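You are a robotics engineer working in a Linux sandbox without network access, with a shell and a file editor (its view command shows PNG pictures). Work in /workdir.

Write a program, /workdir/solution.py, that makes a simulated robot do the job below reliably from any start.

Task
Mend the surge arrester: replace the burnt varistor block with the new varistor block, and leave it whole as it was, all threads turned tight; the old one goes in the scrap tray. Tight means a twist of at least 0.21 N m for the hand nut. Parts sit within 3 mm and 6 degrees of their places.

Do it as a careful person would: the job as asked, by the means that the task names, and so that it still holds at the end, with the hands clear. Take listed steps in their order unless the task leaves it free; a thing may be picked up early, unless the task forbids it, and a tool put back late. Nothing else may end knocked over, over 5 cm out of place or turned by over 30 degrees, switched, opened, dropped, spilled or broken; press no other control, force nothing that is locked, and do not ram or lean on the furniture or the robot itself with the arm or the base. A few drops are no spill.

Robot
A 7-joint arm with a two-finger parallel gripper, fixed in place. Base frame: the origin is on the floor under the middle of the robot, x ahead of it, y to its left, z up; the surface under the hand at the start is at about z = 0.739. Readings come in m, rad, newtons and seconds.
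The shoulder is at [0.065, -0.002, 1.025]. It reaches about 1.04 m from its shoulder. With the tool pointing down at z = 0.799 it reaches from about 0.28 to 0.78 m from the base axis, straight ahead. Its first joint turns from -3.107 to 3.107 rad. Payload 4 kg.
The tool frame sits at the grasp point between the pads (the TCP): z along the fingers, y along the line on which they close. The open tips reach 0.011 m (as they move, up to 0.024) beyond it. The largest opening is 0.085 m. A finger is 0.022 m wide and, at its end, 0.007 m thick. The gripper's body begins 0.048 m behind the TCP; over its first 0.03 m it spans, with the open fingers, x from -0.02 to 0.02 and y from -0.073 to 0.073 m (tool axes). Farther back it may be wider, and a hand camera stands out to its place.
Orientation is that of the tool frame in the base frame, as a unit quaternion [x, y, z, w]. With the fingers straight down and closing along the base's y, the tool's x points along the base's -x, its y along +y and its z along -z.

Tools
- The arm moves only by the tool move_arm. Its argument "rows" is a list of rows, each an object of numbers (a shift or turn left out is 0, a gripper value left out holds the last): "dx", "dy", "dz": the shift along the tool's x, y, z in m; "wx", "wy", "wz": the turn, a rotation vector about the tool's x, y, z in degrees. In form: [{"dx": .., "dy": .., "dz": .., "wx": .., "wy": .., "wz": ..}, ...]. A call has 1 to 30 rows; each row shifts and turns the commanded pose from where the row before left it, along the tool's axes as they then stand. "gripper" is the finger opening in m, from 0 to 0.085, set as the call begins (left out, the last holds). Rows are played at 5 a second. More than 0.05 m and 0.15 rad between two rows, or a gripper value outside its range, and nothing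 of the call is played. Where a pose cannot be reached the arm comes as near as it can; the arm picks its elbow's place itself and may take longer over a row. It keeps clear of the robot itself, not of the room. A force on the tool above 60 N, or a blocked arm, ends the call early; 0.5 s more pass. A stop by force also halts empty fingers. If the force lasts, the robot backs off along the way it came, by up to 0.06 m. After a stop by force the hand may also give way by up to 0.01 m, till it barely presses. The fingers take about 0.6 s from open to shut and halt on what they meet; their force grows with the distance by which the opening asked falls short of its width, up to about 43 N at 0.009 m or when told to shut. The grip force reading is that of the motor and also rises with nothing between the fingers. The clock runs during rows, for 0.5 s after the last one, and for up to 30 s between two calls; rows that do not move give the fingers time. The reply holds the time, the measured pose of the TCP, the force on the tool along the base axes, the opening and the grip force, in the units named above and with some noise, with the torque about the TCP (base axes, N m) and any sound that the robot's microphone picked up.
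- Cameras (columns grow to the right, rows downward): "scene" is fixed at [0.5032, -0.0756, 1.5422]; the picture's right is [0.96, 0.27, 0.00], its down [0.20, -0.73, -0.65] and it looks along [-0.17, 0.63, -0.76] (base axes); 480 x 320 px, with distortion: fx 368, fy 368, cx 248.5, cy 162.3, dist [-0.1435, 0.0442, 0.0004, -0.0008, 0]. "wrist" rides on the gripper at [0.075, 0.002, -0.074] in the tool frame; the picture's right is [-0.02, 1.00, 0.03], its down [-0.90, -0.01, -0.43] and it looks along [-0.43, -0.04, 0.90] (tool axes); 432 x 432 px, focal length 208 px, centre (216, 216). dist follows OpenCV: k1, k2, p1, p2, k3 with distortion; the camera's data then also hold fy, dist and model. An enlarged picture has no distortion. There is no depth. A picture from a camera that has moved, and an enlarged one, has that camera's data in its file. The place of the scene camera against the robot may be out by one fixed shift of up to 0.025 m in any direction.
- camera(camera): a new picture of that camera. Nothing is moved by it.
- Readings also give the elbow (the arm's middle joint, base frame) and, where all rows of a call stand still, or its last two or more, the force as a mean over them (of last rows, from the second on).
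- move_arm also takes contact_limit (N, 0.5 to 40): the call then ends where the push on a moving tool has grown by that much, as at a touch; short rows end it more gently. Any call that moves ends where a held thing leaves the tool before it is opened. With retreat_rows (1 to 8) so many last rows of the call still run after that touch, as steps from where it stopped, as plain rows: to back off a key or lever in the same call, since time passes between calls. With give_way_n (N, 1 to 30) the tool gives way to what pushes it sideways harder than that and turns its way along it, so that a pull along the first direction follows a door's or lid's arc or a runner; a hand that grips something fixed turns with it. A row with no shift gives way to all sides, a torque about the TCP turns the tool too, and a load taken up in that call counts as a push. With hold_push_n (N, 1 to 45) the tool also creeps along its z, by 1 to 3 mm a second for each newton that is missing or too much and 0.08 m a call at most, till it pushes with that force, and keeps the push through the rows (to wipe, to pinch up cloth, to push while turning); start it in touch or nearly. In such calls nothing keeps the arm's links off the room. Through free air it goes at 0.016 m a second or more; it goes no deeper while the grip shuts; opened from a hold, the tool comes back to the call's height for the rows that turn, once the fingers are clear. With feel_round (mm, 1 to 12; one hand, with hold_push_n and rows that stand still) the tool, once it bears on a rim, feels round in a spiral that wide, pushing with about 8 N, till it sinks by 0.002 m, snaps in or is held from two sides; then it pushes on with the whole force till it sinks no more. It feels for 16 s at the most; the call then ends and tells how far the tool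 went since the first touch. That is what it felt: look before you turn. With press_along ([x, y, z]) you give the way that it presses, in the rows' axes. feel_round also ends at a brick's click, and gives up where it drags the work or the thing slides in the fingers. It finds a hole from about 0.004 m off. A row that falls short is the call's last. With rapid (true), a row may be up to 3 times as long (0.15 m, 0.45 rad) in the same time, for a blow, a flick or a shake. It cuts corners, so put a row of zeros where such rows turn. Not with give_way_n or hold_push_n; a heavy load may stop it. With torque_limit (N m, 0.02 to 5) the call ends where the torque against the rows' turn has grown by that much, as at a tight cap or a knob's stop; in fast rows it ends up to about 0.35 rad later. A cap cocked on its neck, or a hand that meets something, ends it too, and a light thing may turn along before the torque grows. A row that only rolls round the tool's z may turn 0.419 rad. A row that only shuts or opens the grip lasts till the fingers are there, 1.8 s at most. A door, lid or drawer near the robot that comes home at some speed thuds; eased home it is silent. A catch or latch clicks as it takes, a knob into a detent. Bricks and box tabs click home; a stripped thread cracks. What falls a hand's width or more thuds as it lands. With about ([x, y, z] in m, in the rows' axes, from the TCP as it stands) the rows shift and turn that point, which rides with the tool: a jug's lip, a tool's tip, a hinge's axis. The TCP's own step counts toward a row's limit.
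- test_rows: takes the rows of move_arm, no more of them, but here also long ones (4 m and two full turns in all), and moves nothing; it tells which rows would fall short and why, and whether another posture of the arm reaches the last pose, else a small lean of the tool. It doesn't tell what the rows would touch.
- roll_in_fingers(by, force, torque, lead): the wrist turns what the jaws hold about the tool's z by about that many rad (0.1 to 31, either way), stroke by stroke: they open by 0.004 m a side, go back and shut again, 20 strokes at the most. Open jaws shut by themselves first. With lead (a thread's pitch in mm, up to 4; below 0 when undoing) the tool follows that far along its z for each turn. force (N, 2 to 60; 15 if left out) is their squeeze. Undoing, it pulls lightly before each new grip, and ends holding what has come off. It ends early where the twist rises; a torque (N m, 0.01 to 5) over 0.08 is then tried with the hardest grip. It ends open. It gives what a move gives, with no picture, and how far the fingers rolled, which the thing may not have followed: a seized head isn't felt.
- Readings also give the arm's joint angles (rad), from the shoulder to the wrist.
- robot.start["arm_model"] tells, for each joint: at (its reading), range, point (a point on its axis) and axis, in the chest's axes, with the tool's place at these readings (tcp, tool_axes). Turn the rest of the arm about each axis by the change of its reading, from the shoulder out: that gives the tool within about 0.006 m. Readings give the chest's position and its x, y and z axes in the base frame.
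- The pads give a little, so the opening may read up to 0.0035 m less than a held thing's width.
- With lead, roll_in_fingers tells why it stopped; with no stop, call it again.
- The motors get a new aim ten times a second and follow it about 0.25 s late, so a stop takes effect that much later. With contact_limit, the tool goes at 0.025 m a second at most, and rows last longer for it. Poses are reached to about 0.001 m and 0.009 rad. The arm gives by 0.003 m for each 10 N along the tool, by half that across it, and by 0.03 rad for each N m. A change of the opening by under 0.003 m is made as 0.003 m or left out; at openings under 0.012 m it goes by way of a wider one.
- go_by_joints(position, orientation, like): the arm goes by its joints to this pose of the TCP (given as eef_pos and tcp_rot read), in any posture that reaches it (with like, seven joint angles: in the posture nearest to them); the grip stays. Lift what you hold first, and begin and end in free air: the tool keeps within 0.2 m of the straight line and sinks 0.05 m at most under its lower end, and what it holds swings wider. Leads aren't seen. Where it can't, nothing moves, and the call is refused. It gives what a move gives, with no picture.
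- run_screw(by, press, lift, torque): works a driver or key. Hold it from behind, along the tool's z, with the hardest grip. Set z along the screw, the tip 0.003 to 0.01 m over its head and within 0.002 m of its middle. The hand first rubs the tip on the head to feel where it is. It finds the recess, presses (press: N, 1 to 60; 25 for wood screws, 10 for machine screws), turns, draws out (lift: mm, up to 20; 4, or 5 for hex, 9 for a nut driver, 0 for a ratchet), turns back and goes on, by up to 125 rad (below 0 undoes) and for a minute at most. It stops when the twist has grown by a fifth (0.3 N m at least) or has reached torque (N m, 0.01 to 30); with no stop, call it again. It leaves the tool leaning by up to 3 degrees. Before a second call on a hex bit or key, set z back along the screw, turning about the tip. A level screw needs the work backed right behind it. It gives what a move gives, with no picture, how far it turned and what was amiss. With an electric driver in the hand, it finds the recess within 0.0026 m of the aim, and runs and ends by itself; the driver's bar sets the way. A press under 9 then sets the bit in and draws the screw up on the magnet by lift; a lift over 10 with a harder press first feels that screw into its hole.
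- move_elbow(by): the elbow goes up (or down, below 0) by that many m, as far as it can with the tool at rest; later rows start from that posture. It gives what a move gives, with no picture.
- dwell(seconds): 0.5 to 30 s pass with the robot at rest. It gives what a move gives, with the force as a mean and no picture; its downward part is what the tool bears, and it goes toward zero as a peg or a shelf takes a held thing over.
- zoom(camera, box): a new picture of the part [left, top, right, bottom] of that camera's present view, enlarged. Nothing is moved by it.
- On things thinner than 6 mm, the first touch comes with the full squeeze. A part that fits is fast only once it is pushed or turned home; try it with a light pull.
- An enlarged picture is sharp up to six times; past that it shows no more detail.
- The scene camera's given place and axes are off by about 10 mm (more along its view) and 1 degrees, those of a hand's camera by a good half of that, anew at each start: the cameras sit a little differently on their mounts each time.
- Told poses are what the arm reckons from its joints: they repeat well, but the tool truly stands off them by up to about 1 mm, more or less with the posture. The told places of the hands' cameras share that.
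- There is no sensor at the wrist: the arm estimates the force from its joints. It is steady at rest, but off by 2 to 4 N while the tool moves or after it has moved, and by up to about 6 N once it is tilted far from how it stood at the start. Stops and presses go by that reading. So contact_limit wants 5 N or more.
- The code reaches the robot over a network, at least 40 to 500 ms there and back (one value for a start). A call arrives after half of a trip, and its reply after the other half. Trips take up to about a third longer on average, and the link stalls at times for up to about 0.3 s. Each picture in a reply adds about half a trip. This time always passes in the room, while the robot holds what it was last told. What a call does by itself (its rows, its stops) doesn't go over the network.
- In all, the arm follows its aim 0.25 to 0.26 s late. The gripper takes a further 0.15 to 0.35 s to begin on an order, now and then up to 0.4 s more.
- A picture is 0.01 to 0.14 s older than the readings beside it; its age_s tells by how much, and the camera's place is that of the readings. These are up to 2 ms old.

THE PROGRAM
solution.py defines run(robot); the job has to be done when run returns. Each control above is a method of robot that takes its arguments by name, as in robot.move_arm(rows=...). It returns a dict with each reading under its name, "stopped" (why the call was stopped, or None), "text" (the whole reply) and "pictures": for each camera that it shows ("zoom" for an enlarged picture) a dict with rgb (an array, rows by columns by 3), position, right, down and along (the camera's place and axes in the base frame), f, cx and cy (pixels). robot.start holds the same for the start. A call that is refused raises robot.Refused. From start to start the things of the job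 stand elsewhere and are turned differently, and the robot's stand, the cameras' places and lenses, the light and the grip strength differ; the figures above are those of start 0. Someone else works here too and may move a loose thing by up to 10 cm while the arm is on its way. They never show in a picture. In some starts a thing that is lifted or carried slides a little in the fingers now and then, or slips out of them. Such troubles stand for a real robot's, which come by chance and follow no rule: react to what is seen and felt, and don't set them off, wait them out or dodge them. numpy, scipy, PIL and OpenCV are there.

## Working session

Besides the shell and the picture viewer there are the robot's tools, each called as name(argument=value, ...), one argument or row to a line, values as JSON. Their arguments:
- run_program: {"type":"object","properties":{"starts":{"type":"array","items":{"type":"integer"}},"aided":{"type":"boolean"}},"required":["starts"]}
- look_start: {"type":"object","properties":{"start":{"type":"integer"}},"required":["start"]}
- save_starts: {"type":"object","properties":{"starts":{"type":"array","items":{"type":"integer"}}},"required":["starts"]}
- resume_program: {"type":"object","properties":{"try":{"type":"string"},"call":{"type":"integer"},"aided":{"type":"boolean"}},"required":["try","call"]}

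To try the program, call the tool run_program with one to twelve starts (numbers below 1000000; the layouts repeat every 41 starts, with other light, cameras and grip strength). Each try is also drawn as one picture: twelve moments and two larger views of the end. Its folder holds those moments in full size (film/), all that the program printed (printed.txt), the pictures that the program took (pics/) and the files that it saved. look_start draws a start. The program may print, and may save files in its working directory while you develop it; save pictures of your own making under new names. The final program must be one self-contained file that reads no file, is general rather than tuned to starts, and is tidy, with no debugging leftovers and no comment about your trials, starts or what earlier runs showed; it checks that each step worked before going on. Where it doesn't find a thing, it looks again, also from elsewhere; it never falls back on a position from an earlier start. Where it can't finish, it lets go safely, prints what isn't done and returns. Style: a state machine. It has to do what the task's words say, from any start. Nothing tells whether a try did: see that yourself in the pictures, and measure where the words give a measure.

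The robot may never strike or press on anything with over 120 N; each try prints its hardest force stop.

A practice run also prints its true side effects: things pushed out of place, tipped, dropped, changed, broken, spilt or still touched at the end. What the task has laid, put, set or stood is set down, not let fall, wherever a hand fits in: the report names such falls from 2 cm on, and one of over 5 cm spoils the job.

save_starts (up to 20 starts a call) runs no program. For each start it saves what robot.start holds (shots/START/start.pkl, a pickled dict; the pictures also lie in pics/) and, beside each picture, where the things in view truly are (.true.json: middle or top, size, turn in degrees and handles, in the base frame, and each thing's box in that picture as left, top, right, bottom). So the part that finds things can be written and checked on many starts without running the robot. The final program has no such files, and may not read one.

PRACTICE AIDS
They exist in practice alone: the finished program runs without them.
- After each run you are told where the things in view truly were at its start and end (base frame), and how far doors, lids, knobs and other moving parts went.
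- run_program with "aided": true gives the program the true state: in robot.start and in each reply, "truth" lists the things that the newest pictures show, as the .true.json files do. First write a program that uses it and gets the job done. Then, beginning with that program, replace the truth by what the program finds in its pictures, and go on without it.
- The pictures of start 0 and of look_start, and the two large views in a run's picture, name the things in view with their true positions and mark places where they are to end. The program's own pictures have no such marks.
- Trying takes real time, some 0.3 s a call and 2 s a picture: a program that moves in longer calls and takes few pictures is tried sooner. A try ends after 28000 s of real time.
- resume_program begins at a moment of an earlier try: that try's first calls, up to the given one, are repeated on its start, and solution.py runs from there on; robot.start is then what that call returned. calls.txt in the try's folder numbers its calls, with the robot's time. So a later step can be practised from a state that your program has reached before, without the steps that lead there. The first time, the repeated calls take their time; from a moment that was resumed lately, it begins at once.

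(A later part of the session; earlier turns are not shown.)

```bash
cd /workdir && sed -n 1,520p solution.py
```

```text
"""Mend the surge arrester: take it apart, swap the burnt varistor block, build it up again.

Lengths are in m and angles in rad, in the robot's base frame, unless a comment says otherwise.
"""
from collections import Counter
from contextlib import suppress
from dataclasses import dataclass, field
from enum import Enum, auto
from functools import cached_property
from heapq import merge
from itertools import product

import cv2
import numpy as np
from scipy import ndimage
from scipy.optimize import least_squares
from scipy.spatial import Delaunay
from scipy.spatial.distance import cdist
from scipy.spatial.transform import Rotation

MM = 0.001
UP = np.array([0.0, 0.0, 1.0])
LEVEL = 1 - UP


class GiveUp(Exception):
    """The job cannot be finished."""


class Slipped(Exception):
    """The part is not in the fingers any more."""


class Hindered(Exception):
    """A move through free air ended early."""


def unit(v):
    return v / np.linalg.norm(v, axis=-1, keepdims=True)


def length(v):
    return np.linalg.norm(v, axis=-1)


def angle_between(a, b):
    return np.arctan2(length(np.cross(a, b)), a @ b)


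def heading(angle):
    return np.array([np.cos(angle), np.sin(angle), 0.0])


def at_height(point, z):
    return np.array([point[0], point[1], z])


def wrap(angle):
    return (angle + np.pi) % (2 * np.pi) - np.pi


def frame_about(axis, toward):
    """Axes (as columns) with z along axis and x as near to toward as can be."""
    y = unit(np.cross(axis, toward + 1e-9))
    return np.column_stack([np.cross(y, axis), y, axis])


def circle(radius, z, count):
    angles = np.linspace(0, 2 * np.pi, count, endpoint=False)
    return np.column_stack([radius * np.cos(angles), radius * np.sin(angles), np.full(count, z)])


@dataclass
class Pose:
    """Where a round part is: its middle, and its axis from foot to top."""
    centre: np.ndarray
    axis: np.ndarray = field(default_factory=UP.copy)

    @property
    def lean(self):
        return np.arccos(np.clip(self.axis[2], -1, 1))


# ---------------------------------------------------------------- the parts

class Shape:
    """A bored, turned part. Its wall and its rims are (radius, height over the foot) in mm."""

    def __init__(self, wall, bore, rims, scale, width=None):
        wall, rims = np.array(wall) * scale * MM, np.array(rims) * scale * MM
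        self.scale, self.height, self.radius, self.bore = scale, wall[-1, 1], wall[:, 0].max(), bore * scale * MM
        self.width = width * scale * MM if width else 2 * self.radius
        self.span = max(self.radius, self.height / 2)
        self.wall, self.rims = wall - [0, self.height / 2], rims - [0, self.height / 2]

    def radius_at(self, z):
        return np.interp(z, self.wall[:, 1], self.wall[:, 0])

    def in_sight(self, points, eye):
        """Which points the part itself does not hide from the eye (all in the part's frame)."""
        steps = np.geomspace(0.6 * MM, 2.5 * self.span, 30)
        path = points[:, None] + unit(eye - points)[:, None] * steps[:, None]
        r, z = length(path[..., :2]), path[..., 2]
        skin = 0.15 * MM
        solid = (abs(z) < self.height / 2 - skin) & (r > self.bore + skin) & (r < self.radius_at(z) - skin)
        return ~solid.any(1)

    def outline(self, pose, eye):
        """Points (from the part's middle) on the edges that the eye sees, and tangents as long as each one counts."""
        frame = frame_about(pose.axis, eye - pose.centre)
        eye = (eye - pose.centre) @ frame
        points = [circle(r, z, 40) for r, z in self.rims]
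        tangents = [np.cross(UP, unit(p * [1, 1, 0])) for p in points]
        z = np.arange(-self.height / 2 + MM, self.height / 2 - MM, 1.5 * MM)
        r = self.radius_at(z)
        slope = (self.radius_at(z + 0.1 * MM) - r) / (0.1 * MM)
        cos = (r + slope * (eye[2] - z)) / eye[0]
        z, r, slope, cos = (v[abs(cos) < 1] for v in (z, r, slope, cos))
        for sin in (np.sqrt(1 - cos ** 2), -np.sqrt(1 - cos ** 2)):
            points.append(np.column_stack([r * cos, r * sin, z]))
            tangents.append(unit(np.cross(np.column_stack([cos, sin, -slope]), eye - points[-1])))
        points, tangents = np.vstack(points), np.vstack(tangents)
        seen = self.in_sight(points, eye)
        apparent = unit(points[seen] - eye) * length(eye)
        crowding = np.exp(-(cdist(apparent, apparent) / (3 * MM)) ** 2).sum(1, keepdims=True)
        return points[seen] @ frame.T, tangents[seen] @ frame.T / crowding

    def rest_height(self, lean):
        """The height of the middle over a floor on which the part bears at this lean."""
        return (self.wall @ [np.sin(lean), -np.cos(lean)]).max()

    def hull(self, pose):
        points = np.vstack([circle(r, z, 8) for r, z in self.wall])
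        return pose.centre + points @ frame_about(pose.axis, heading(1.0)).T


def washer(radius, height, chamfer, scale):
    wall = [(radius - chamfer, 0), (radius, chamfer), (radius, height - chamfer), (radius - chamfer, height)]
    return Shape(wall, 4.6, [*wall, (5.35, 0), (5.35, height)], scale)


# Tints (see View.tints) less that of the table.
STEEL, GREEN, BRASS = (0.15, 0.01, 0.0), (-0.33, -0.33, 0.14), (-0.4, 0.22, 0.75)
BROWN, BLACK = (-0.7, 0.36, 0.1), (-1.0, 0.04, 0.02)


@dataclass(eq=False)
class Part:
    name: str
    shape: Shape
    paint: list             # (radius, height) in mm of circles just under its skin, each with its tint
    grip_depth: float       # mm from its top down to the fingertips when it stands
    two_way: bool = True    # whether either end may be its top
    threaded: bool = False
    seat: Pose = None       # where it belongs on the rod
    pose: Pose = None       # where it was last seen, None while it is held
    spin: float = np.nan    # its turn from how it sat (less the tool's yaw while it is held), NaN if any will do
    misses: list = field(default_factory=list)      # where the hand came for it in vain
    fumbles: list = field(default_factory=list)     # the tool's yaws in which it has not got hold of it

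    @property
    def gap(self):
        """How far it is over its seat."""
        return self.pose.centre[2] - self.seat.centre[2]

    def fumbles_at(self, yaw):
        return sum(abs(np.sin(yaw - tried)) < 0.5 for tried in self.fumbles)

    def skin(self, pose, eye):
        """Points (from the part's middle) that face the eye, and the tints that they should have."""
        shape, frame = self.shape, frame_about(pose.axis, eye - pose.centre)
        points = np.vstack([circle(r, z, 12) for r, z, _ in self.paint]) * shape.scale * MM - UP * shape.height / 2
        seen = shape.in_sight(points, (eye - pose.centre) @ frame)
        return points[seen] @ frame.T, np.repeat([tint for *_, tint in self.paint], 12, axis=0)[seen]

    def resting_axes(self):
        ends = [UP, *map(heading, np.arange(0, np.pi, np.pi / 10))]
        return ends if self.two_way else ends + [-end for end in ends]


def make_block(name, scale, face=STEEL, side=GREEN):
    paint = [(10, 0.3, face), (10, 22.4, face), (14.85, 6, side), (14.85, 17, side)]
    return Part(name, washer(15.2, 22.7, 0.65, scale), paint, 19.5)


def make_disc(scale):
    paint = [(10, 0.3, BRASS), (10, 11.1, BRASS), (14.85, 5.7, BRASS)]
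    return Part("pressure disc", washer(15.2, 11.4, 0.75, scale), paint, 9.8)


def make_housing(scale):
    crests = (14, 30.5, 47)
    ribs = [(r, z + up) for z in crests for r, up in ((21.2, -2.1), (27.5, -2), (27.5, 0.5), (21.2, 9))]
    wall = [(21.2, 0), *ribs, (21.2, 78.7), (20.6, 79.3)]
    rims = [(20.6, 79.3), (16.6, 79), (21, 0), (16.6, 0), *((27.5, z) for z in crests)]
    paint = [(18.6, 79, BROWN), (18.6, 0.3, BROWN), (20.9, 68, BROWN), *((24.5, z + 4, BROWN) for z in crests)]
    return Part("porcelain housing", Shape(wall, 16.6, rims, scale, width=42.4), paint, 19, two_way=False)


def make_plate(scale):
    paint = [(14, 0.3, STEEL), (14, 11.1, STEEL), (23.25, 5.7, STEEL)]
    return Part("end plate", washer(23.6, 11.4, 1.2, scale), paint, 9.8)


def make_nut(scale):
    wall = [(7.5, 0), (7.5, 4), (13, 4.1), (13.6, 5), (13.6, 15.7), (12.25, 17.2)]
    rims = [(5.68, 17.3), (4.05, 17.3), (12.25, 17.2), (13.6, 15.7), (13.6, 4.5), (7.5, 0), (4.05, 0)]
    paint = [(9, 16.9, BLACK), (13.3, 10, BLACK), (10.5, 4.35, BLACK),
             (4.9, 16.9, BRASS), (7.2, 2, BRASS), (6.5, 0.3, BRASS)]
    return Part("hand nut", Shape(wall, 4.05, rims, scale), paint, 14.5, two_way=False, threaded=True)


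# ---------------------------------------------------------------- pictures

class View:
    """A picture together with the camera that took it."""

    def __init__(self, picture):
        self.rgb = np.asarray(picture["rgb"], np.float32)
        self.position = np.array(picture["position"], float)
        self.axes = np.column_stack([picture["right"], picture["down"], picture["along"]])
        self.focal = np.array([picture["f"], picture.get("fy", picture["f"])])
        self.centre = np.array([picture["cx"], picture["cy"]]) - 0.5
        self.dist = picture.get("dist")
        self.hidden = np.zeros(self.rgb.shape[:2], np.float32)
        self._edges = {}

    def correct(self, shift, turn):
        self.position = self.position + shift
        self.axes = self.axes @ Rotation.from_rotvec(turn).as_matrix()

    def project(self, points):
        local = (points - self.position) @ self.axes
        flat = local[..., :2] / np.maximum(local[..., 2:], 1e-3)
        if self.dist is not None:
            r2 = np.minimum((flat ** 2).sum(-1, keepdims=True), 1.2)
            flat = flat * (1 + self.dist[0] * r2 + self.dist[1] * r2 ** 2)
        return flat * self.focal + self.centre

    def rays(self, pixels):
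        flat = (pixels - self.centre) / self.focal
        return np.concatenate([flat, np.ones_like(flat[..., :1])], -1) @ self.axes.T

    def on_plane(self, pixels, z):
        rays = self.rays(pixels)
        return self.position + rays * (z - self.position[2]) / rays[..., 2:]

    def pixel_size(self, point):
        return (point - self.position) @ self.axes[:, 2] / self.focal[0]

    def sample(self, image, points, outside=0.0):
        """Values of an image of this view's size where the points appear."""
        pixels = np.clip(self.project(points), -9, 9999).reshape(-1, 2).astype(np.float32)
        rows = np.resize(pixels, (len(pixels) // 1024 + 1, 1024, 2))
        values = cv2.remap(image, rows, None, cv2.INTER_LINEAR, borderValue=(outside,) * 4)
        values = values.reshape(-1, *image.shape[2:])[:len(pixels)]
        return values.reshape(*points.shape[:-1], *image.shape[2:])

    def hide(self, points):
        """Mark what lies behind the convex body that the points span."""
        points = points[(points - self.position) @ self.axes[:, 2] > 5 * MM]
        if len(points):
            cv2.fillConvexPoly(self.hidden, cv2.convexHull(self.project(points).astype(np.int32)), 1.0)

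    def shows(self, points):
        return self.sample(self.hidden, points, outside=1.0) < 0.01

    @cached_property
    def tints(self):
        """Each pixel's brightness, red over green, and green over blue, as logarithms."""
        red, green, blue = np.log(cv2.GaussianBlur(self.rgb, (0, 0), 0.7) + 8).transpose(2, 0, 1)
        return np.dstack([(red + green + blue) / 3, red - green, green - blue])

    def edges(self, blur):
        """Thin edges as (cos, sin) of twice their normal's angle, spread over blur pixels."""
        if not self._edges:
            self._edges[0] = thin_edges(self.rgb)
        blur = max(1.0, round(blur, 1))
        if blur not in self._edges:
            spread = cv2.GaussianBlur(self._edges[0], (0, 0), blur) * float(2.5 * blur)
            self._edges[blur] = spread / np.sqrt(0.6 + 0.4 * (spread ** 2).sum(2, keepdims=True))
        return self._edges[blur]


def thin_edges(rgb):
    smooth = cv2.GaussianBlur(rgb, (0, 0), 1.3)
    gx, gy = cv2.Sobel(smooth, -1, 1, 0), cv2.Sobel(smooth, -1, 0, 1)
    doubled = np.dstack([(gx * gx - gy * gy).sum(2), 2 * (gx * gy).sum(2)])
    power = length(doubled) + 1e-6
    angle = 0.5 * np.arctan2(doubled[..., 1], doubled[..., 0])
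    across = np.dstack([np.cos(angle), np.sin(angle)])
    grid = np.dstack(np.indices(power.shape)[::-1]).astype(np.float32)
    ridge = np.ones(power.shape, bool)
    for side in (grid + across, grid - across):
        ridge &= power >= cv2.remap(power, side, None, cv2.INTER_LINEAR)
    grain = 8 * np.percentile(power, 30) + 30
    weight = ridge * np.clip(np.log(power / grain) / 4, 0, 1)
    return (doubled * (weight / power)[..., None]).astype(np.float32)


def edge_support(view, points, tangents, blur):
    """How well the picture's edges run along the points: near 1 on an edge, near 0 elsewhere."""
    middle = points.reshape(-1, *tangents.shape).mean(0)
    du, dv = unit(view.project(middle + tangents * 1e-4) - view.project(middle) + 1e-9).T
    normals = np.column_stack([dv * dv - du * du, -2 * du * dv])
    return np.average((view.sample(view.edges(blur), points) * normals).sum(-1), axis=-1, weights=length(tangents))


def fit_pose(shape, view, guess, shifts, turns=()):
    """Move the shape from the guess until its edges lie on those of the view.

    Each shift (a vector) and turn (a rotation vector) is one freedom, as long as the doubt about it.
    Returns the pose and the share of its edges that the view bears out.
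    """
    freedoms = np.array([[*s, 0, 0, 0] for s in shifts] + [[0, 0, 0, *t] for t in turns], float)
    sweeps = length(freedoms[:, :3]) + length(freedoms[:, 3:]) * shape.span
    random = np.random.default_rng(0)

    def moved(amounts):
        step = amounts @ freedoms
        return Pose(guess.centre + step[:3], Rotation.from_rotvec(step[3:]).apply(guess.axis))

    best, spread = np.zeros(len(freedoms)), np.eye(len(freedoms))
    for blur, count in ((0.9 * MM, 250), (0.6 * MM, 100), (0.35 * MM, 50), (0.2 * MM, 50)):
        points, tangents = shape.outline(moved(best), view.position)
        points = Rotation.from_rotvec(-best @ freedoms[:, 3:]).apply(points)
        spread = spread + np.diag(np.minimum(1.5 * blur / sweeps, 0.5) ** 2)
        for _ in range(5):
            samples = random.multivariate_normal(best, spread, count * len(freedoms))
            samples[0] = best
            steps = samples @ freedoms
            placed = points @ Rotation.from_rotvec(-steps[:, 3:]).as_matrix() + guess.centre + steps[:, None, :3]
            scores = edge_support(view, placed, tangents, blur / view.pixel_size(guess.centre))
            order = np.argsort(0.004 * (samples ** 2).sum(1) - scores)
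            best, score = samples[order[0]], scores[order[0]]
            elite = samples[order[:20]] - best
            spread = 0.1 * spread + 0.7 * elite.T @ elite / len(elite)
    return moved(best), score


def fit_freely(shape, view, guess, turn=0.12):
    return fit_pose(shape, view, guess, np.eye(3) * 3 * MM, frame_about(guess.axis, heading(1.0)).T[:2] * turn)


# ---------------------------------------------------------------- the hand camera's true place

def level_grid(centre, half, step):
    """Points of a level square round the centre, rows along x and columns along y."""
    offsets = np.arange(-half, half + step / 2, step)
    x, y = np.meshgrid(offsets, offsets, indexing="ij")
    return centre + np.dstack([x, y, 0 * x])


def find_brass_ring(view, guess, doubt):
    """Pixels round the bright ring on the dark hand nut, which is within doubt of the guess."""
    red = cv2.GaussianBlur(view.rgb[..., 0], (0, 0), 1.0)
    places = level_grid(guess, doubt, 0.5 * MM).reshape(-1, 1, 3)
    best = (0, None, None)
    for size in (0.85, 0.95, 1.05, 1.17, 1.3):
        ring = view.sample(red, places + circle(5 * MM * size, 0, 16))
        knob = view.sample(red, places + np.vstack([circle(r * MM * size, 0, 12) for r in (7, 10.5)]), 255)
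        contrast = np.percentile(ring, 25, axis=1) / (np.percentile(knob, 85, axis=1) + 5)
        if contrast.max() > best[0]:
            best = (contrast.max(), places[contrast.argmax(), 0], 5.7 * MM * size)
    contrast, centre, radius = best
    if contrast < 1.1:
        return None
    outward = circle(1, 0, 36)
    for _ in range(3):
        radii = radius + np.linspace(-0.9, 0.9, 31) * MM
        profile = view.sample(red, centre + outward[:, None] * radii[:, None])
        fall = np.maximum(-np.gradient(profile, axis=1), 0.01) ** 4
        found = (fall * radii).sum(1) / fall.sum(1)
        rim = centre + outward * found[:, None]
        centre, radius = 2 * rim.mean(0) - centre, found.mean()
    return view.project(rim)


def calibrate(sightings, height):
    """Solve for the camera's error from sightings (tool axes, view, ring pixels) of the brass ring.

    Returns the camera's shift (tool axes) and turn (its own axes), the ring's middle, and the misfit.
    """
    _, first_view, first_pixels = sightings[0]
    expected = np.r_[np.zeros(6), first_view.on_plane(first_pixels, height).mean(0), 6 * MM]
    doubts = np.r_[np.repeat([0.006, 0.012, 0.02], 3), 0.5 * MM]

    def misfits(errors):
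        shift, turn, centre, radius = np.split(expected + errors * doubts, [3, 6, 9])
        gaps = []
        for tool, view, pixels in sightings:
            eye = view.position + tool @ shift
            rays = Rotation.from_rotvec(view.axes @ turn).apply(view.rays(pixels))
            gaps.append(length(eye + rays * (centre[2] - eye[2]) / rays[:, 2:] - centre) - radius)
        return np.concatenate(gaps)

    solved = least_squares(lambda errors: np.r_[misfits(errors) / (0.7 * MM), errors], np.zeros(10), loss="soft_l1")
    shift, turn, centre, _ = np.split(expected + solved.x * doubts, [3, 6, 9])
    return shift, turn, centre, misfits(solved.x).std()


def measure_plate(views, ring):
    """The parts' size against the nominal one, and the middle of the end plate under the brass ring."""
    def support(scale):
        plate, pose = make_plate(scale).shape, Pose(ring - UP * 23.2 * MM * scale)
        places = pose.centre + UP * np.arange(-3, 1, 0.1)[:, None] * MM
        scores = 0
        for view in views:
            points, tangents = plate.outline(pose, view.position)
            scores = scores + edge_support(view, places[:, None] + points, tangents, 0.25 * MM / view.pixel_size(ring))
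        return scores.max() / len(views), scale, places[scores.argmax()]

    return max(map(support, np.arange(0.85, 1.22, 0.0025)), key=lambda found: found[0])


# ---------------------------------------------------------------- finding things

TILE = 0.028


def find_arrester(view, centre, half):
    """The foot of the closed arrester in a level square: a brown body on a white flange on a dark base."""
    places = level_grid(centre, half, 4 * MM).reshape(-1, 3)
    toward = np.arctan2(*(view.position - places).T[1::-1])

    def arc(radius, z, span):
        angles = toward[:, None] + np.linspace(-span, span, 9)
        offsets = np.dstack([radius * np.cos(angles), radius * np.sin(angles), np.full_like(angles, z)])
        return np.sort(view.sample(view.tints, places[:, None] + offsets * MM), axis=1).T

    table, base, flange, body = arc(90, 0, 1.9), arc(46, 7, 1.9), arc(32, 14, 1.6), arc(23, 70, 0.8)
    cues = [flange[0, 2] - base[0, 5], 1.5 * (table[0, 4] - base[0, 5]),
            flange[0, 2] - body[0, 5], 3 * (body[1, 2] - flange[1, 4])]
    scores = np.prod(np.clip(cues, 0, 1.2), axis=0) ** 0.25 * view.shows(places)
    return places[scores.argmax()] if scores.max() > 0.45 else None


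def alike(tints, wanted):
    """From 1 where the tints are the wanted one, light and shade allowed for, down to 0."""
    leeway = [0.45, 0.1, 0.1] + abs(wanted) * [0, 0.3, 0.3]
    return np.exp(-0.5 * (((tints - wanted) / leeway) ** 2).sum(-1))


def is_plain(view, points):
    """Which points lie on an even patch of the picture."""
    pixel = view.pixel_size(points.reshape(-1, 3).mean(0))
    tints = cv2.GaussianBlur(view.tints, (0, 0), 1.2 * MM / pixel)
    slope = length(np.dstack(np.gradient(tints, axis=(0, 1)))) * float(MM / pixel)
    return view.sample(slope, points, outside=1.0) < 0.012


def find_bare_table(view, grid, cell):
    """The cells of the grid in wide, even stretches that have the colour found round its middle."""
    plain, tints = is_plain(view, grid) & view.shows(grid), view.sample(view.tints, grid)
    patches, count = ndimage.label(ndimage.distance_transform_edt(plain, cell) > 0.02)
    central = (patches > 0) & (length(grid - grid.mean((0, 1))) < 0.25)
    bare = np.zeros_like(plain)
    for patch in (patches == number for number in range(1, count + 1)):
        if patch.sum() * cell ** 2 > 0.01 and (patch & central).any():
            bare |= patch & (alike(np.median(tints[patch], 0), np.median(tints[central], 0)) > 0.6)
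    return plain & (ndimage.distance_transform_edt(~bare, cell) < 0.022)


@dataclass
class Rectangle:
    """A level rectangle: its middle, the heading of its first side, and its half sides."""
    centre: np.ndarray
    yaw: float
    half: np.ndarray

    @property
    def axes(self):
        return np.column_stack([heading(self.yaw), heading(self.yaw + np.pi / 2)])

    def local(self, points):
        return (points - self.centre) @ self.axes

    def outside(self, points):
        """How far the points are outside, seen from above; below zero for those inside."""
        return (abs(self.local(points)) - self.half).max(-1)


def find_leaflet(view, is_bare, foot):
    """The ground under the leaflet that leans back behind the arrester; its first side points away."""
    along, back = np.arange(-0.45, 0.45, 5 * MM), np.arange(0.06, 0.24, 2 * MM)
    best = (40, None, None, None)
    for yaw in azimuth(foot) + np.arange(-0.8, 0.8, 0.01):
        away = heading(yaw)
        lines = foot + back[:, None, None] * away + along[:, None] * heading(yaw + np.pi / 2)
        shadow, paper = (view.sample(view.tints, lines + side * away)[..., 0] for side in (-3 * MM, 3 * MM))
        step = np.clip((paper - shadow) / 0.15, -1, 1) * ~is_bare(lines + 0.03 * away)
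        votes = (step * (0.5 + 0.5 * is_bare(lines - 0.03 * away))).sum(1)
        if votes.max() > best[0]:
            best = (votes.max(), yaw, lines[votes.argmax()], step[votes.argmax()])
    _, yaw, line, step = best
    if line is None:
        return None
    gathered = np.cumsum(np.where(view.shows(line), np.maximum(step, 0), 0.36) - 0.35)
    last = (gathered - np.minimum.accumulate(gathered)).argmax()
    ends = line[[gathered[:last + 1].argmin(), last]]
    return Rectangle(ends.mean(0) + 0.1 * heading(yaw), yaw, np.array([0.1, length(ends[1] - ends[0]) / 2]))


def find_tray(view, grid, cell, table_tint):
    """The red tray: where the picture is red both at the height of its foot and of its rim."""
    red = np.minimum(*(view.sample(view.tints, grid + UP * z)[..., 1] for z in (0, 0.028))) - table_tint[1] > 0.45
    red = ndimage.binary_opening(ndimage.binary_fill_holes(red), iterations=round(0.01 / cell))
    outlines, _ = cv2.findContours(red.T.astype(np.uint8, order="C"), cv2.RETR_EXTERNAL, cv2.CHAIN_APPROX_SIMPLE)
    for outline in sorted(outlines, key=cv2.contourArea, reverse=True):
        middle, sides, angle = cv2.minAreaRect(outline)
        half = np.array(sides) * cell / 2
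        if 0.04 < half.min() and 0.058 < half.max() < 0.11:
            return Rectangle(grid[0, 0] + np.r_[middle, 0] * cell, np.radians(angle), half)
    return None


def likeness(part, view, table_tint, pose, shifts=np.zeros((1, 3)), blur=0.5 * MM):
    """For each shift of the pose, how much the view looks like the part there, by outline and colour."""
    middles = pose.centre + shifts[:, None]
    points, tangents = part.shape.outline(pose, view.position)
```

```bash
cd /workdir && sed -n 520,1000p solution.py
```

```text
    points, tangents = part.shape.outline(pose, view.position)
    skin, tints = part.skin(pose, view.position)
    edges = edge_support(view, middles + points, tangents, blur / view.pixel_size(pose.centre))
    seen = view.sample(view.tints, middles + skin) - table_tint
    mirrors_tray = seen[..., 1] > 0.45 + np.maximum(tints[:, 1], 0)
    return edges * np.where(mirrors_tray, 0.3, alike(seen, tints)).mean(-1)


def resting_poses(part, view, table_tint, tiles):
    """For each way to rest on each tile of the floor, the likeness and pose that suit best; the best first."""
    shifts, found = level_grid(np.zeros(3), TILE / 2, 2 * MM).reshape(-1, 3), []
    for tile in tiles:
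        if length(view.sample(view.edges(2.0), tile + 1.6 * shifts + UP * part.shape.height / 2)).mean() < 0.03:
            continue
        for axis in part.resting_axes():
            centre = tile + UP * part.shape.rest_height(np.arccos(axis[2]))
            scores = likeness(part, view, table_tint, Pose(centre, axis), shifts, 1.3 * MM)
            found.append((scores.max(), Pose(centre + shifts[scores.argmax()], axis)))
    return sorted(found, key=lambda entry: -entry[0])


# ---------------------------------------------------------------- the arm and its hand

SHOULDER = np.array([0.06, 0.0, 1.025])
UPPER_ARM, FOREARM, HAND = 0.4208, 0.3143, 0.3095
MAST = 2.16     # the heading, from the shoulder, of the mast on the robot's stand
WIDEST = 0.085
PAD_HALF_WIDTH = 0.011


def azimuth(points):
    return np.arctan2(points[..., 1] - SHOULDER[1], points[..., 0] - SHOULDER[0])


def fingertip(gap):
    """How far beyond the TCP the fingers end at this opening."""
    return np.sqrt(0.057 ** 2 - (gap / 2 - 0.005) ** 2) - 0.032


@dataclass(frozen=True, eq=False)
class Tool:
    """A pose of the TCP whose fingers close on a level line; they lean by tilt toward the heading yaw."""
    position: np.ndarray
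    yaw: float
    tilt: float = 0.0

    @classmethod
    def at(cls, point, offset, yaw, tilt=0.0):
        """The pose that has the point at this offset in its axes."""
        return cls(point - cls(point, yaw, tilt).axes @ offset, yaw, tilt)

    @cached_property
    def axes(self):
        return Rotation.from_euler("ZY", [self.yaw, -self.tilt]).as_matrix() * [-1, 1, -1]

    @property
    def wrist(self):
        return self.position - HAND * self.axes[:, 2] - SHOULDER

    def shifted(self, by):
        return Tool(self.position + by, self.yaw, self.tilt)

    def no_lower_than(self, z):
        return self.shifted(UP * max(0.0, z - self.position[2]))

    def within_reach(self):
        spare = np.sqrt(0.715 ** 2 - self.wrist[2] ** 2) - length(self.wrist[:2])
        return self.shifted(unit(self.wrist * LEVEL) * min(spare, 0.0))

    def unwound(self):
        """The same pose, its yaw counted so that the last joint turns to it without passing its stop."""
        middle = azimuth(self.position) - np.pi
        return Tool(self.position, middle + wrap(self.yaw - middle), self.tilt)

    def way_to(self, goal, step=0.04):
        shift, turn = goal.position - self.position, np.array([goal.yaw - self.yaw, goal.tilt - self.tilt])
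        count = int(max(length(shift) / step, length(turn) / 0.12)) + 1
        return [Tool(self.position + shift * share, *(turn * share + [self.yaw, self.tilt]))
                for share in np.arange(1, count + 1) / count]

    def strain(self):
        """Near zero for a pose that is easy on the arm, infinite for one beyond it."""
        reach, out = length(self.wrist), unit(self.wrist * LEVEL)
        if not 0.28 < reach < 0.734:
            return np.inf
        slope = np.arcsin(self.wrist[2] / reach) - np.arccos(
            (FOREARM ** 2 + reach ** 2 - UPPER_ARM ** 2) / (2 * FOREARM * reach))
        forearm = out * np.cos(slope) + UP * np.sin(slope)
        x, y, z = self.axes.T
        hinge = np.cross(forearm, z)
        twist, bend = angle_between(hinge, np.cross(UP, out)), angle_between(forearm, z)
        roll = abs(np.arctan2(hinge @ x, -hinge @ y))
        if twist > 1.8 or not 0.15 < bend < 1.9 or roll > 2.85:
            return np.inf
        beyond_ease = [(reach - 0.69) / 0.015, (twist - 1.1) / 0.5, (0.5 - bend) / 0.25, (roll - 2.3) / 0.4]
        return (np.maximum(beyond_ease, 0) ** 2).sum()


class Arm:
    """Moves the robot and keeps its latest readings."""

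    def __init__(self, robot):
        self.robot = robot
        self.read(robot.start)

    def read(self, reply):
        self.position = np.array(reply["eef_pos"])
        self.axes = Rotation.from_quat(reply["tcp_rot"]).as_matrix()
        self.gap, self.joints = reply["finger_gap"], reply["joint angles"]
        about = azimuth(self.position) - np.pi + self.joints[6]
        yaw = about + wrap(np.arctan2(-self.axes[0, 1], self.axes[1, 1]) - about)
        self.tool = Tool(self.position, yaw, np.arctan2(-self.axes[2, 0], -self.axes[2, 2]))

    def call(self, control, **arguments):
        reply = getattr(self.robot, control)(**arguments)
        self.read(reply)
        if "left the tool" in reply["text"]:
            raise Slipped
        return reply

    def follow(self, way, **options):
        """Go through the poses and come to rest. Tells whether the last one was reached."""
        rows, position, axes = [], self.position, self.axes
        for pose in [*way, way[-1]]:
            shift = (pose.position - position) @ axes
            turn = np.degrees(Rotation.from_matrix(axes.T @ pose.axes).as_rotvec())
            rows.append(dict(zip(("dx", "dy", "dz", "wx", "wy", "wz"), map(float, [*shift, *turn]))))
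            position, axes = pose.position, pose.axes
        for first in range(0, len(rows), 30):
            reply = self.call("move_arm", rows=rows[first:first + 30], **options)
            if reply["stopped"] or "out of reach" in reply["text"]:
                return False
        return True

    def move(self, goal, step=0.04, **options):
        """A straight move, turning the short way."""
        goal = Tool(goal.position, self.tool.yaw + wrap(goal.yaw - self.tool.yaw), goal.tilt)
        return self.follow(self.tool.way_to(goal, step), **options)

    def feel_down(self, goal):
        """Go to the goal or until something is touched. Returns the height that is left."""
        self.move(goal, step=4 * MM, contact_limit=7)
        return self.position[2] - goal.position[2]

    def feel_round(self):
        """Press down lightly and feel round in a spiral, till what is held sinks over what it bears on."""
        down = (-UP @ self.axes).tolist()
        self.call("move_arm", rows=[{"dx": 0.0}], hold_push_n=8, feel_round=4, press_along=down)

    def grip(self, gap):
        self.call("move_arm", rows=[{"dx": 0.0}], gripper=float(np.clip(gap, 0, WIDEST)))

    def swing(self, goal, like):
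        """Go by the joints to the goal, in a posture like the given one. Tells whether there is such a way."""
        try:
            self.call("go_by_joints", position=goal.position.tolist(), like=[float(angle) for angle in like],
                      orientation=Rotation.from_matrix(goal.axes).as_quat().tolist())
        except self.robot.Refused:
            return False
        return True

    def clear_the_mast(self):
        """Come to a plain posture in front of the mast; from behind it, by stretching up and turning past it."""
        plain, raised, upright = (0.4, 1.3, 1.4), (0.0, 0.7, 1.9), (-0.1, 0.5, 1.0)    # shoulder, elbow, wrist
        behind, before = MAST + 0.65, MAST - 0.95
        if self.joints[0] > MAST:
            stops = [(behind, raised), (behind, upright), (before, upright), (before, raised), (before, plain)]
        else:
            stops = [(min(before, azimuth(self.position)), plain)]
        self.move(Tool(at_height(SHOULDER + 0.42 * heading(stops[0][0]), self.position[2]), self.tool.yaw))
        for turn, bends in stops:
            out, up = np.array([np.sin(np.cumsum(bends)), np.cos(np.cumsum(bends))]) @ [UPPER_ARM, FOREARM, HAND]
            tool = Tool(SHOULDER + out * heading(turn) + up * UP, turn - np.pi, sum(bends) - np.pi)
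            self.swing(tool, [turn, bends[0], 0, bends[1], 0, bends[2], 0])

    def swing_to(self, goal):
        """Go to a pose high in free air, ending with the elbow up if that can be done."""
        turn = azimuth(goal.position)
        like = [turn, 0.4, 0.0, 1.3, 0.0, 1.4, goal.unwound().yaw - turn + np.pi]
        if not self.swing(goal, like):
            self.clear_the_mast()
            if not self.swing(goal, like):
                self.follow(self.tool.way_to(goal.unwound()))


class Hand:
    """The gripper's bulk, and the camera that rides on it."""

    def __init__(self, arm):
        self.arm = arm
        self.shift, self.turn = np.zeros(3), np.zeros(3)
        self.lens = View(arm.robot.camera(camera="wrist")["pictures"]["wrist"])
        self.lens.position = (self.lens.position - arm.position) @ arm.axes
        self.lens.axes = arm.axes.T @ self.lens.axes

    def correct(self, shift, turn):
        self.shift, self.turn = shift, turn
        self.lens.correct(shift, turn)

    def boxes(self, gap):
        """The hand as boxes, each with its ranges along the tool's x, y and z: first the fingers and the palm."""
        pad, tip, (x, y, z) = gap / 2 / MM, fingertip(gap) / MM, self.lens.position / MM
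        finger = np.array([[(-11, 11), (pad, pad + 7.5), (tip - 38, tip)],
                           [(-14, 14), (pad, pad + 14), (tip - 40, tip - 16)],
                           [(-15, 15), (pad, pad + 30), (-48, tip - 38)]])
        rest = [[(-22, 22), (-70, 70), (-95, -46)],
                [(-38, 38), (-38, 38), (-250, -92)],
                [(-56, -30), (-20, 20), (-120, -80)],
                [(x - 15, x + 23), (y - 22, y + 22), (-135, z - 2)],
                [(0, 85), (-47, 47), (-165, -135)],
                [(-50, 50), (-50, 50), (-360, -250)]]
        return np.concatenate([finger, finger * [[1], [-1], [1]], rest]) * MM

    def points(self, gap):
        return np.vstack([box_points(box) for box in self.boxes(gap)])

    def look(self, point, half=np.inf):
        """An enlarged picture that reaches half to each side of the point, as far as the camera sees."""
        local, size = (point - self.arm.position) @ self.arm.axes, len(self.lens.rgb)
        reach = int(np.clip(half / self.lens.pixel_size(local), size / 12, size / 2))
        u, v = (int(pixel) for pixel in np.clip(self.lens.project(local), reach, size - reach))
        box = [u - reach, v - reach, u + reach, v + reach]
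        view = View(self.arm.robot.zoom(camera="wrist", box=box)["pictures"]["zoom"])
        view.correct(self.arm.axes @ self.shift, self.turn)
        for box in self.boxes(self.arm.gap)[:7]:
            view.hide(self.arm.position + box_points(box) @ self.arm.axes.T)
        return view


def box_points(ranges):
    """Points on the faces of a box."""
    ticks = [np.linspace(low, high, min(int(abs(high - low) / 0.02) * 2 + 3, 11)) for low, high in ranges]
    points = np.stack(np.meshgrid(*ticks), -1).reshape(-1, 3)
    return points[np.isclose(points[..., None], ranges).any((1, 2))]


# ---------------------------------------------------------------- what stands on the table

class Bench:
    """A map of the table round the arrester, whose foot and scale are known."""

    CELL = 2 * MM
    LEAFLET_SLOPE = 1.45
    TRAY_FLOOR, TRAY_RIM = 0.004, 0.034

    def __init__(self, view, foot, scale):
        self.foot, self.scale = foot, scale
        self.rod_top = foot[2] + 132.5 * MM * scale
        self.grid = level_grid(foot, 0.56, self.CELL)
        self.bare = find_bare_table(view, self.grid, self.CELL)
        self.tint = np.median(view.sample(view.tints, self.grid[self.bare]), axis=0)
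        self.top = Delaunay(self.grid[self.bare][::37, :2])
        self.leaflet = find_leaflet(view, self.is_bare, foot)
        self.tray = self.tray_in(view)
        self.parts = []

    def is_bare(self, points):
        cells = np.clip(np.round((points - self.grid[0, 0]) / self.CELL).astype(int), 0, len(self.grid) - 1)
        return self.bare[cells[..., 0], cells[..., 1]]

    def tray_in(self, view):
        return find_tray(view, self.grid, self.CELL, self.tint)

    def off_axis(self, points):
        return length((points - self.foot) * LEVEL)

    def is_on_rod(self, pose):
        return self.off_axis(pose.centre) < 4 * MM

    def tiles_in(self, view, centre, half):
        """Tiles of the floor round the centre on which the view could show a loose part."""
        if self.leaflet:
            corners = np.array([(-1, -1), (-1, 1), (1, 1), (1, -1)]) * self.leaflet.half
            rise = (corners[:, :1] + self.leaflet.half[0]) * self.LEAFLET_SLOPE
            view.hide(self.leaflet.centre + corners @ self.leaflet.axes.T + UP * rise)
        tiles = level_grid(at_height(centre, self.foot[2] + 2 * MM), half, TILE).reshape(-1, 3)
        corners = tiles[:, None] + circle(TILE / 2, 0, 4)
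        charted = (self.top.find_simplex(corners[..., :2]) >= 0).any(1)
        table_round = alike(view.sample(view.tints, tiles[:, None] + circle(0.05, 0, 12)), self.tint).mean(1) > 0.5
        return tiles[view.shows(corners).any(1) & (charted | table_round)]

    def posts(self):
        """The arrester's base, its rod and the parts as upright cylinders: middle, radius, top."""
        for radius, top in ((54, 7), (37, 14), (27, 29), (6, 134)):
            yield self.foot, radius * MM * self.scale, self.foot[2] + top * MM * self.scale
        for part in self.parts:
            if part.pose:
                hull = part.shape.hull(part.pose)
                yield part.pose.centre, length((hull - part.pose.centre) * LEVEL).max(), hull[:, 2].max()

    def overlap(self, points, margin, but=None):
        """How far the points must rise to clear the table and all on it (but one pose) with a margin sideways."""
        tops = np.full(points.shape[:-1], self.foot[2])
        for centre, radius, top in self.posts():
            if not (but and centre is but.centre):
                tops[(length(points[..., :2] - centre[:2]) < radius + margin) & (tops < top)] = top
        if self.tray:
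            outside = self.tray.outside(points) + 3 * MM
            tray = np.where(abs(outside) < 4 * MM + margin, self.TRAY_RIM, self.TRAY_FLOOR * (outside < 0))
            tops = np.maximum(tops, self.foot[2] + tray)
        if self.leaflet:
            behind = self.leaflet.local(points)[..., 0] + self.leaflet.half[0] + margin
            sheet = (self.leaflet.outside(points) < margin) * behind * self.LEAFLET_SLOPE
            tops = np.maximum(tops, self.foot[2] + sheet)
        return (tops - points[..., 2]).max(-1)

    def free_spot(self, part):
        """A place with room for a part and the hand: easy to reach, near the arrester, far from the table's edge."""
        cramped = np.maximum(0.08 - ndimage.distance_transform_edt(self.bare, self.CELL), 0)
        for centre, radius, top in self.posts():
            keep_off = radius + 0.2 * (top - self.foot[2]) + 0.06
            cramped += np.maximum(keep_off - length(self.grid[..., :2] - centre[:2]), 0)
        awkward = np.maximum(abs(length(self.grid[..., :2] - SHOULDER[:2]) - 0.54) - 0.08, 0)
        awkward += 0.5 * np.maximum(azimuth(self.grid) - MAST + 0.5, 0)
        inland = ndimage.distance_transform_edt(self.top.find_simplex(self.grid[..., :2]) >= 0, self.CELL)
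        distant = abs(self.off_axis(self.grid) - 0.13 - part.shape.height)
        cost = 10 * cramped + 5 * awkward + distant - np.minimum(inland, 0.2)
        return self.grid[self.bare][cost[self.bare].argmin()]

    def rule_out(self, spot):
        self.bare &= length(self.grid - spot) > 0.02


# ---------------------------------------------------------------- handling one part

YAWS = np.radians(np.arange(-360, 0, 7.5))
TILTS = np.radians([0, 10, -10, 20, -20, 30, -30, 35, -40, -48, -55])
PLUMB = np.radians(4)
HOVER = 0.04
SEEN = 0.25
SEATED = 3 * MM

# Room left round the hand, spare opening of the fingers, and the cost of making do with that little.
FITS = ((0.012, 0.02, 0.0), (0.004, 0.014, 1.0), (-0.002, 0.008, 12.0))


@dataclass
class Stance:
    """A pose in which to take or leave a part, with the fingers' opening for it."""
    tool: Tool
    gap: float
    cost: float

    def cost_with(self, spin):
        """The cost, raised if a part that is held with this spin is left turned otherwise than it sat."""
        return self.cost + 3.0 * (abs(wrap(spin + self.tool.yaw)) > PLUMB)


def overlook(point, distance=0.4, turn=-0.4):
    """A pose high over the table from which the hand's camera sees all round the point."""
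    point = point + heading(azimuth(point)) * max(0.0, 0.44 - length(point[:2] - SHOULDER[:2]))
    return Tool.at(point, (-0.03, 0, distance), azimuth(point) + turn, 0.1).within_reach()


def by_faces(hold):
    """Whether a part that is held so (a pose in the tool's axes) has the pads on its ends, not on its side."""
    return abs(hold.axis[1]) > 0.7


def width_in(part, hold):
    return part.shape.height if by_faces(hold) else part.shape.width


def upright_tilt(hold):
    """The tool's tilt at which a part that is held so stands upright; half a turn if there is none."""
    return np.pi if by_faces(hold) else np.arctan2(-hold.axis[0], -hold.axis[2])


class Handler:
    """Plans and makes the hand's moves among the things on the bench."""

    def __init__(self, hand, bench):
        self.arm, self.hand, self.bench = hand.arm, hand, bench
        self.part = self.hold = None

    # -------- planning

    def stances(self, options, part, width):
        """Those of the options (cost, tool) that the arm can come down to without touching, the best first."""
        ranked = []
        for cost, tool in options:
            carried = self.bench.rod_top + 0.04 + part.shape.height - part.grip_depth * MM * part.shape.scale
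            cost += tool.strain() + tool.no_lower_than(carried).strain()
            turn = tool.unwound().yaw - azimuth(tool.position)
            if abs(turn + np.pi) < 3.0:
                ranked.append((cost + 0.2 * abs(turn + 1.0), tool))
        gaps = [min(width + spare, WIDEST) for _, spare, _ in FITS]
        bulks = [self.hand.points(gap) for gap in gaps]
        tries = [(cost + FITS[fit][2], tool, fit) for cost, tool in ranked if cost < np.inf for fit in range(len(FITS))]
        for cost, tool, fit in sorted(tries, key=lambda entry: entry[0]):
            if self.bench.overlap(tool.position + bulks[fit] @ tool.axes.T, FITS[fit][0], but=part.pose) < 0:
                yield Stance(tool, gaps[fit], cost)

    @staticmethod
    def hold_of(part, tool):
        """How the part, where it is now, comes to sit between fingers that close in this pose."""
        hold = Pose((part.pose.centre - tool.position) @ tool.axes * [1, 0, 1], part.pose.axis @ tool.axes)
        axis = unit(hold.axis * ([0, 1, 0] if by_faces(hold) else [1, 0, 1]))
        return Pose(hold.centre, -axis if part.two_way and axis[2] > 0 else axis)

    def side_grasps(self, part, tilts):
        """Options to take the part by its side, near its top."""
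        shape, pose = part.shape, part.pose
        depth = part.grip_depth * MM * shape.scale
        yaws = (np.arctan2(pose.axis[1], pose.axis[0]) if pose.lean > PLUMB else azimuth(pose.centre)) + YAWS
        skews = {yaw: abs(pose.axis @ heading(yaw + np.pi / 2)) for yaw in yaws}
        yaws = [yaw for yaw in yaws if skews[yaw] < 0.45]
        waist = pose.centre + pose.axis * (shape.height / 2 - 0.5 * depth)
        for tilt in tilts:
            corner = 7 * MM * np.cos(tilt) + PAD_HALF_WIDTH * abs(np.sin(tilt))
            if pose.lean < 2 * PLUMB:
                rise = corner - 0.5 * depth
            else:
                rise = max(0.0, shape.hull(pose)[:, 2].min() + 2 * MM + corner - waist[2])
            for yaw, spare in product(yaws, (0, 0.15 * depth, 0.35 * depth)):
                tool = Tool.at(waist + UP * (rise + spare), (0, 0, fingertip(shape.width) - 7 * MM), yaw, tilt)
                needed = upright_tilt(self.hold_of(part, tool))
                beyond = abs(needed - np.clip(needed, TILTS.min(), TILTS.max()))
                regrips = 20 * (beyond > 0.2) + 40 * max(0.0, beyond - np.pi / 2)
                misfit = (spare + 2 * skews[yaw] * shape.height) / MM
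                yield 4 * abs(needed) - needed + regrips + misfit + 10 * part.fumbles_at(yaw), tool

    @staticmethod
    def face_grasps(part, tilts):
        """Options to take a short part that lies on its side by its ends, which serves to bring it into the open."""
        shape, pose = part.shape, part.pose
        if shape.height < shape.width and abs(pose.axis[2]) < 0.5:
            for tilt, side in product(tilts, (-1, 1)):
                yaw = np.arctan2(pose.axis[1], pose.axis[0]) + side * np.pi / 2
                tool = Tool.at(pose.centre, (0, 0, fingertip(shape.height) - 6 * MM), yaw, tilt)
                yield 28 + 4 * abs(tilt) + 10 * part.fumbles_at(yaw), tool

    def is_screened(self, part, pose, tool):
        """Whether something stands between the part at this pose and the camera on the tool."""
        top = at_height(pose.centre, part.shape.hull(pose)[:, 2].max())
        sight = np.linspace(top, tool.position + tool.axes @ self.hand.lens.position, 30)[4:]
        return not self.bench.is_on_rod(pose) and self.bench.overlap(sight, 3 * MM, but=part.pose) > 0

    def plan_grasp(self, part, for_rod, tilts=TILTS):
        """The best grasp with the part in sight; if it is for the rod, counting also how well it goes on so."""
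        easiest, best, least, seatings = None, None, np.inf, {}
        by_side = self.stances(self.side_grasps(part, tilts), part, part.shape.width)
        by_ends = self.stances(self.face_grasps(part, tilts), part, part.shape.height)
        for grasp in merge(by_side, by_ends, key=lambda stance: stance.cost):
            if self.is_screened(part, part.pose, grasp.tool.shifted(UP * HOVER)):
                continue
            easiest = easiest or grasp
            if not for_rod or grasp.cost > min(easiest.cost + 6, least):
                break
            hold = self.hold_of(part, grasp.tool)
            key = round(upright_tilt(hold), 1)
            if key not in seatings:
                seatings[key] = self.seatings(part, hold)
            for seating in seatings[key]:
                cost = grasp.cost + seating.cost_with(part.spin - grasp.tool.yaw)
                if cost < least:
                    best, least = grasp, cost
        if easiest is None:
            raise GiveUp(f"the hand cannot get at the {part.name}")
        return best or easiest

    def seatings(self, part, hold):
        """The stances in which a part that is held so can be put on its seat."""
        tilt = upright_tilt(hold)
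        if not -PLUMB < tilt < (PLUMB if part.threaded else 0.65):
            return []
        options = [(0.0, Tool.at(part.seat.centre, hold.centre, yaw, tilt)) for yaw in azimuth(self.bench.foot) + YAWS]
        return [stance for stance in self.stances(options, part, part.shape.width) if stance.cost < FITS[-1][2] + 8]

    def plan_seating(self):
        stances = self.seatings(self.part, self.hold)
        return min(stances, key=lambda stance: stance.cost_with(self.part.spin), default=None)

    def plan_release(self, spots):
        """How to leave the held part on one of the spots: upright, else lying across the arm's heading, else as is."""
        options = []
        for (rank, spot), quarters, off in product(enumerate(spots), (0, -1, 1, 2), (0, -0.1, 0.1, -0.2, 0.2)):
            tilt = wrap(upright_tilt(self.hold) + quarters * np.pi / 2 + off)
            for turn in YAWS if TILTS.min() - 0.15 < tilt < TILTS.max() + 0.1 else ():
                pose = Pose(spot, Tool(spot, turn, tilt).axes @ self.hold.axis)
                middle = spot + UP * (self.part.shape.rest_height(pose.lean) + 3 * MM)
```

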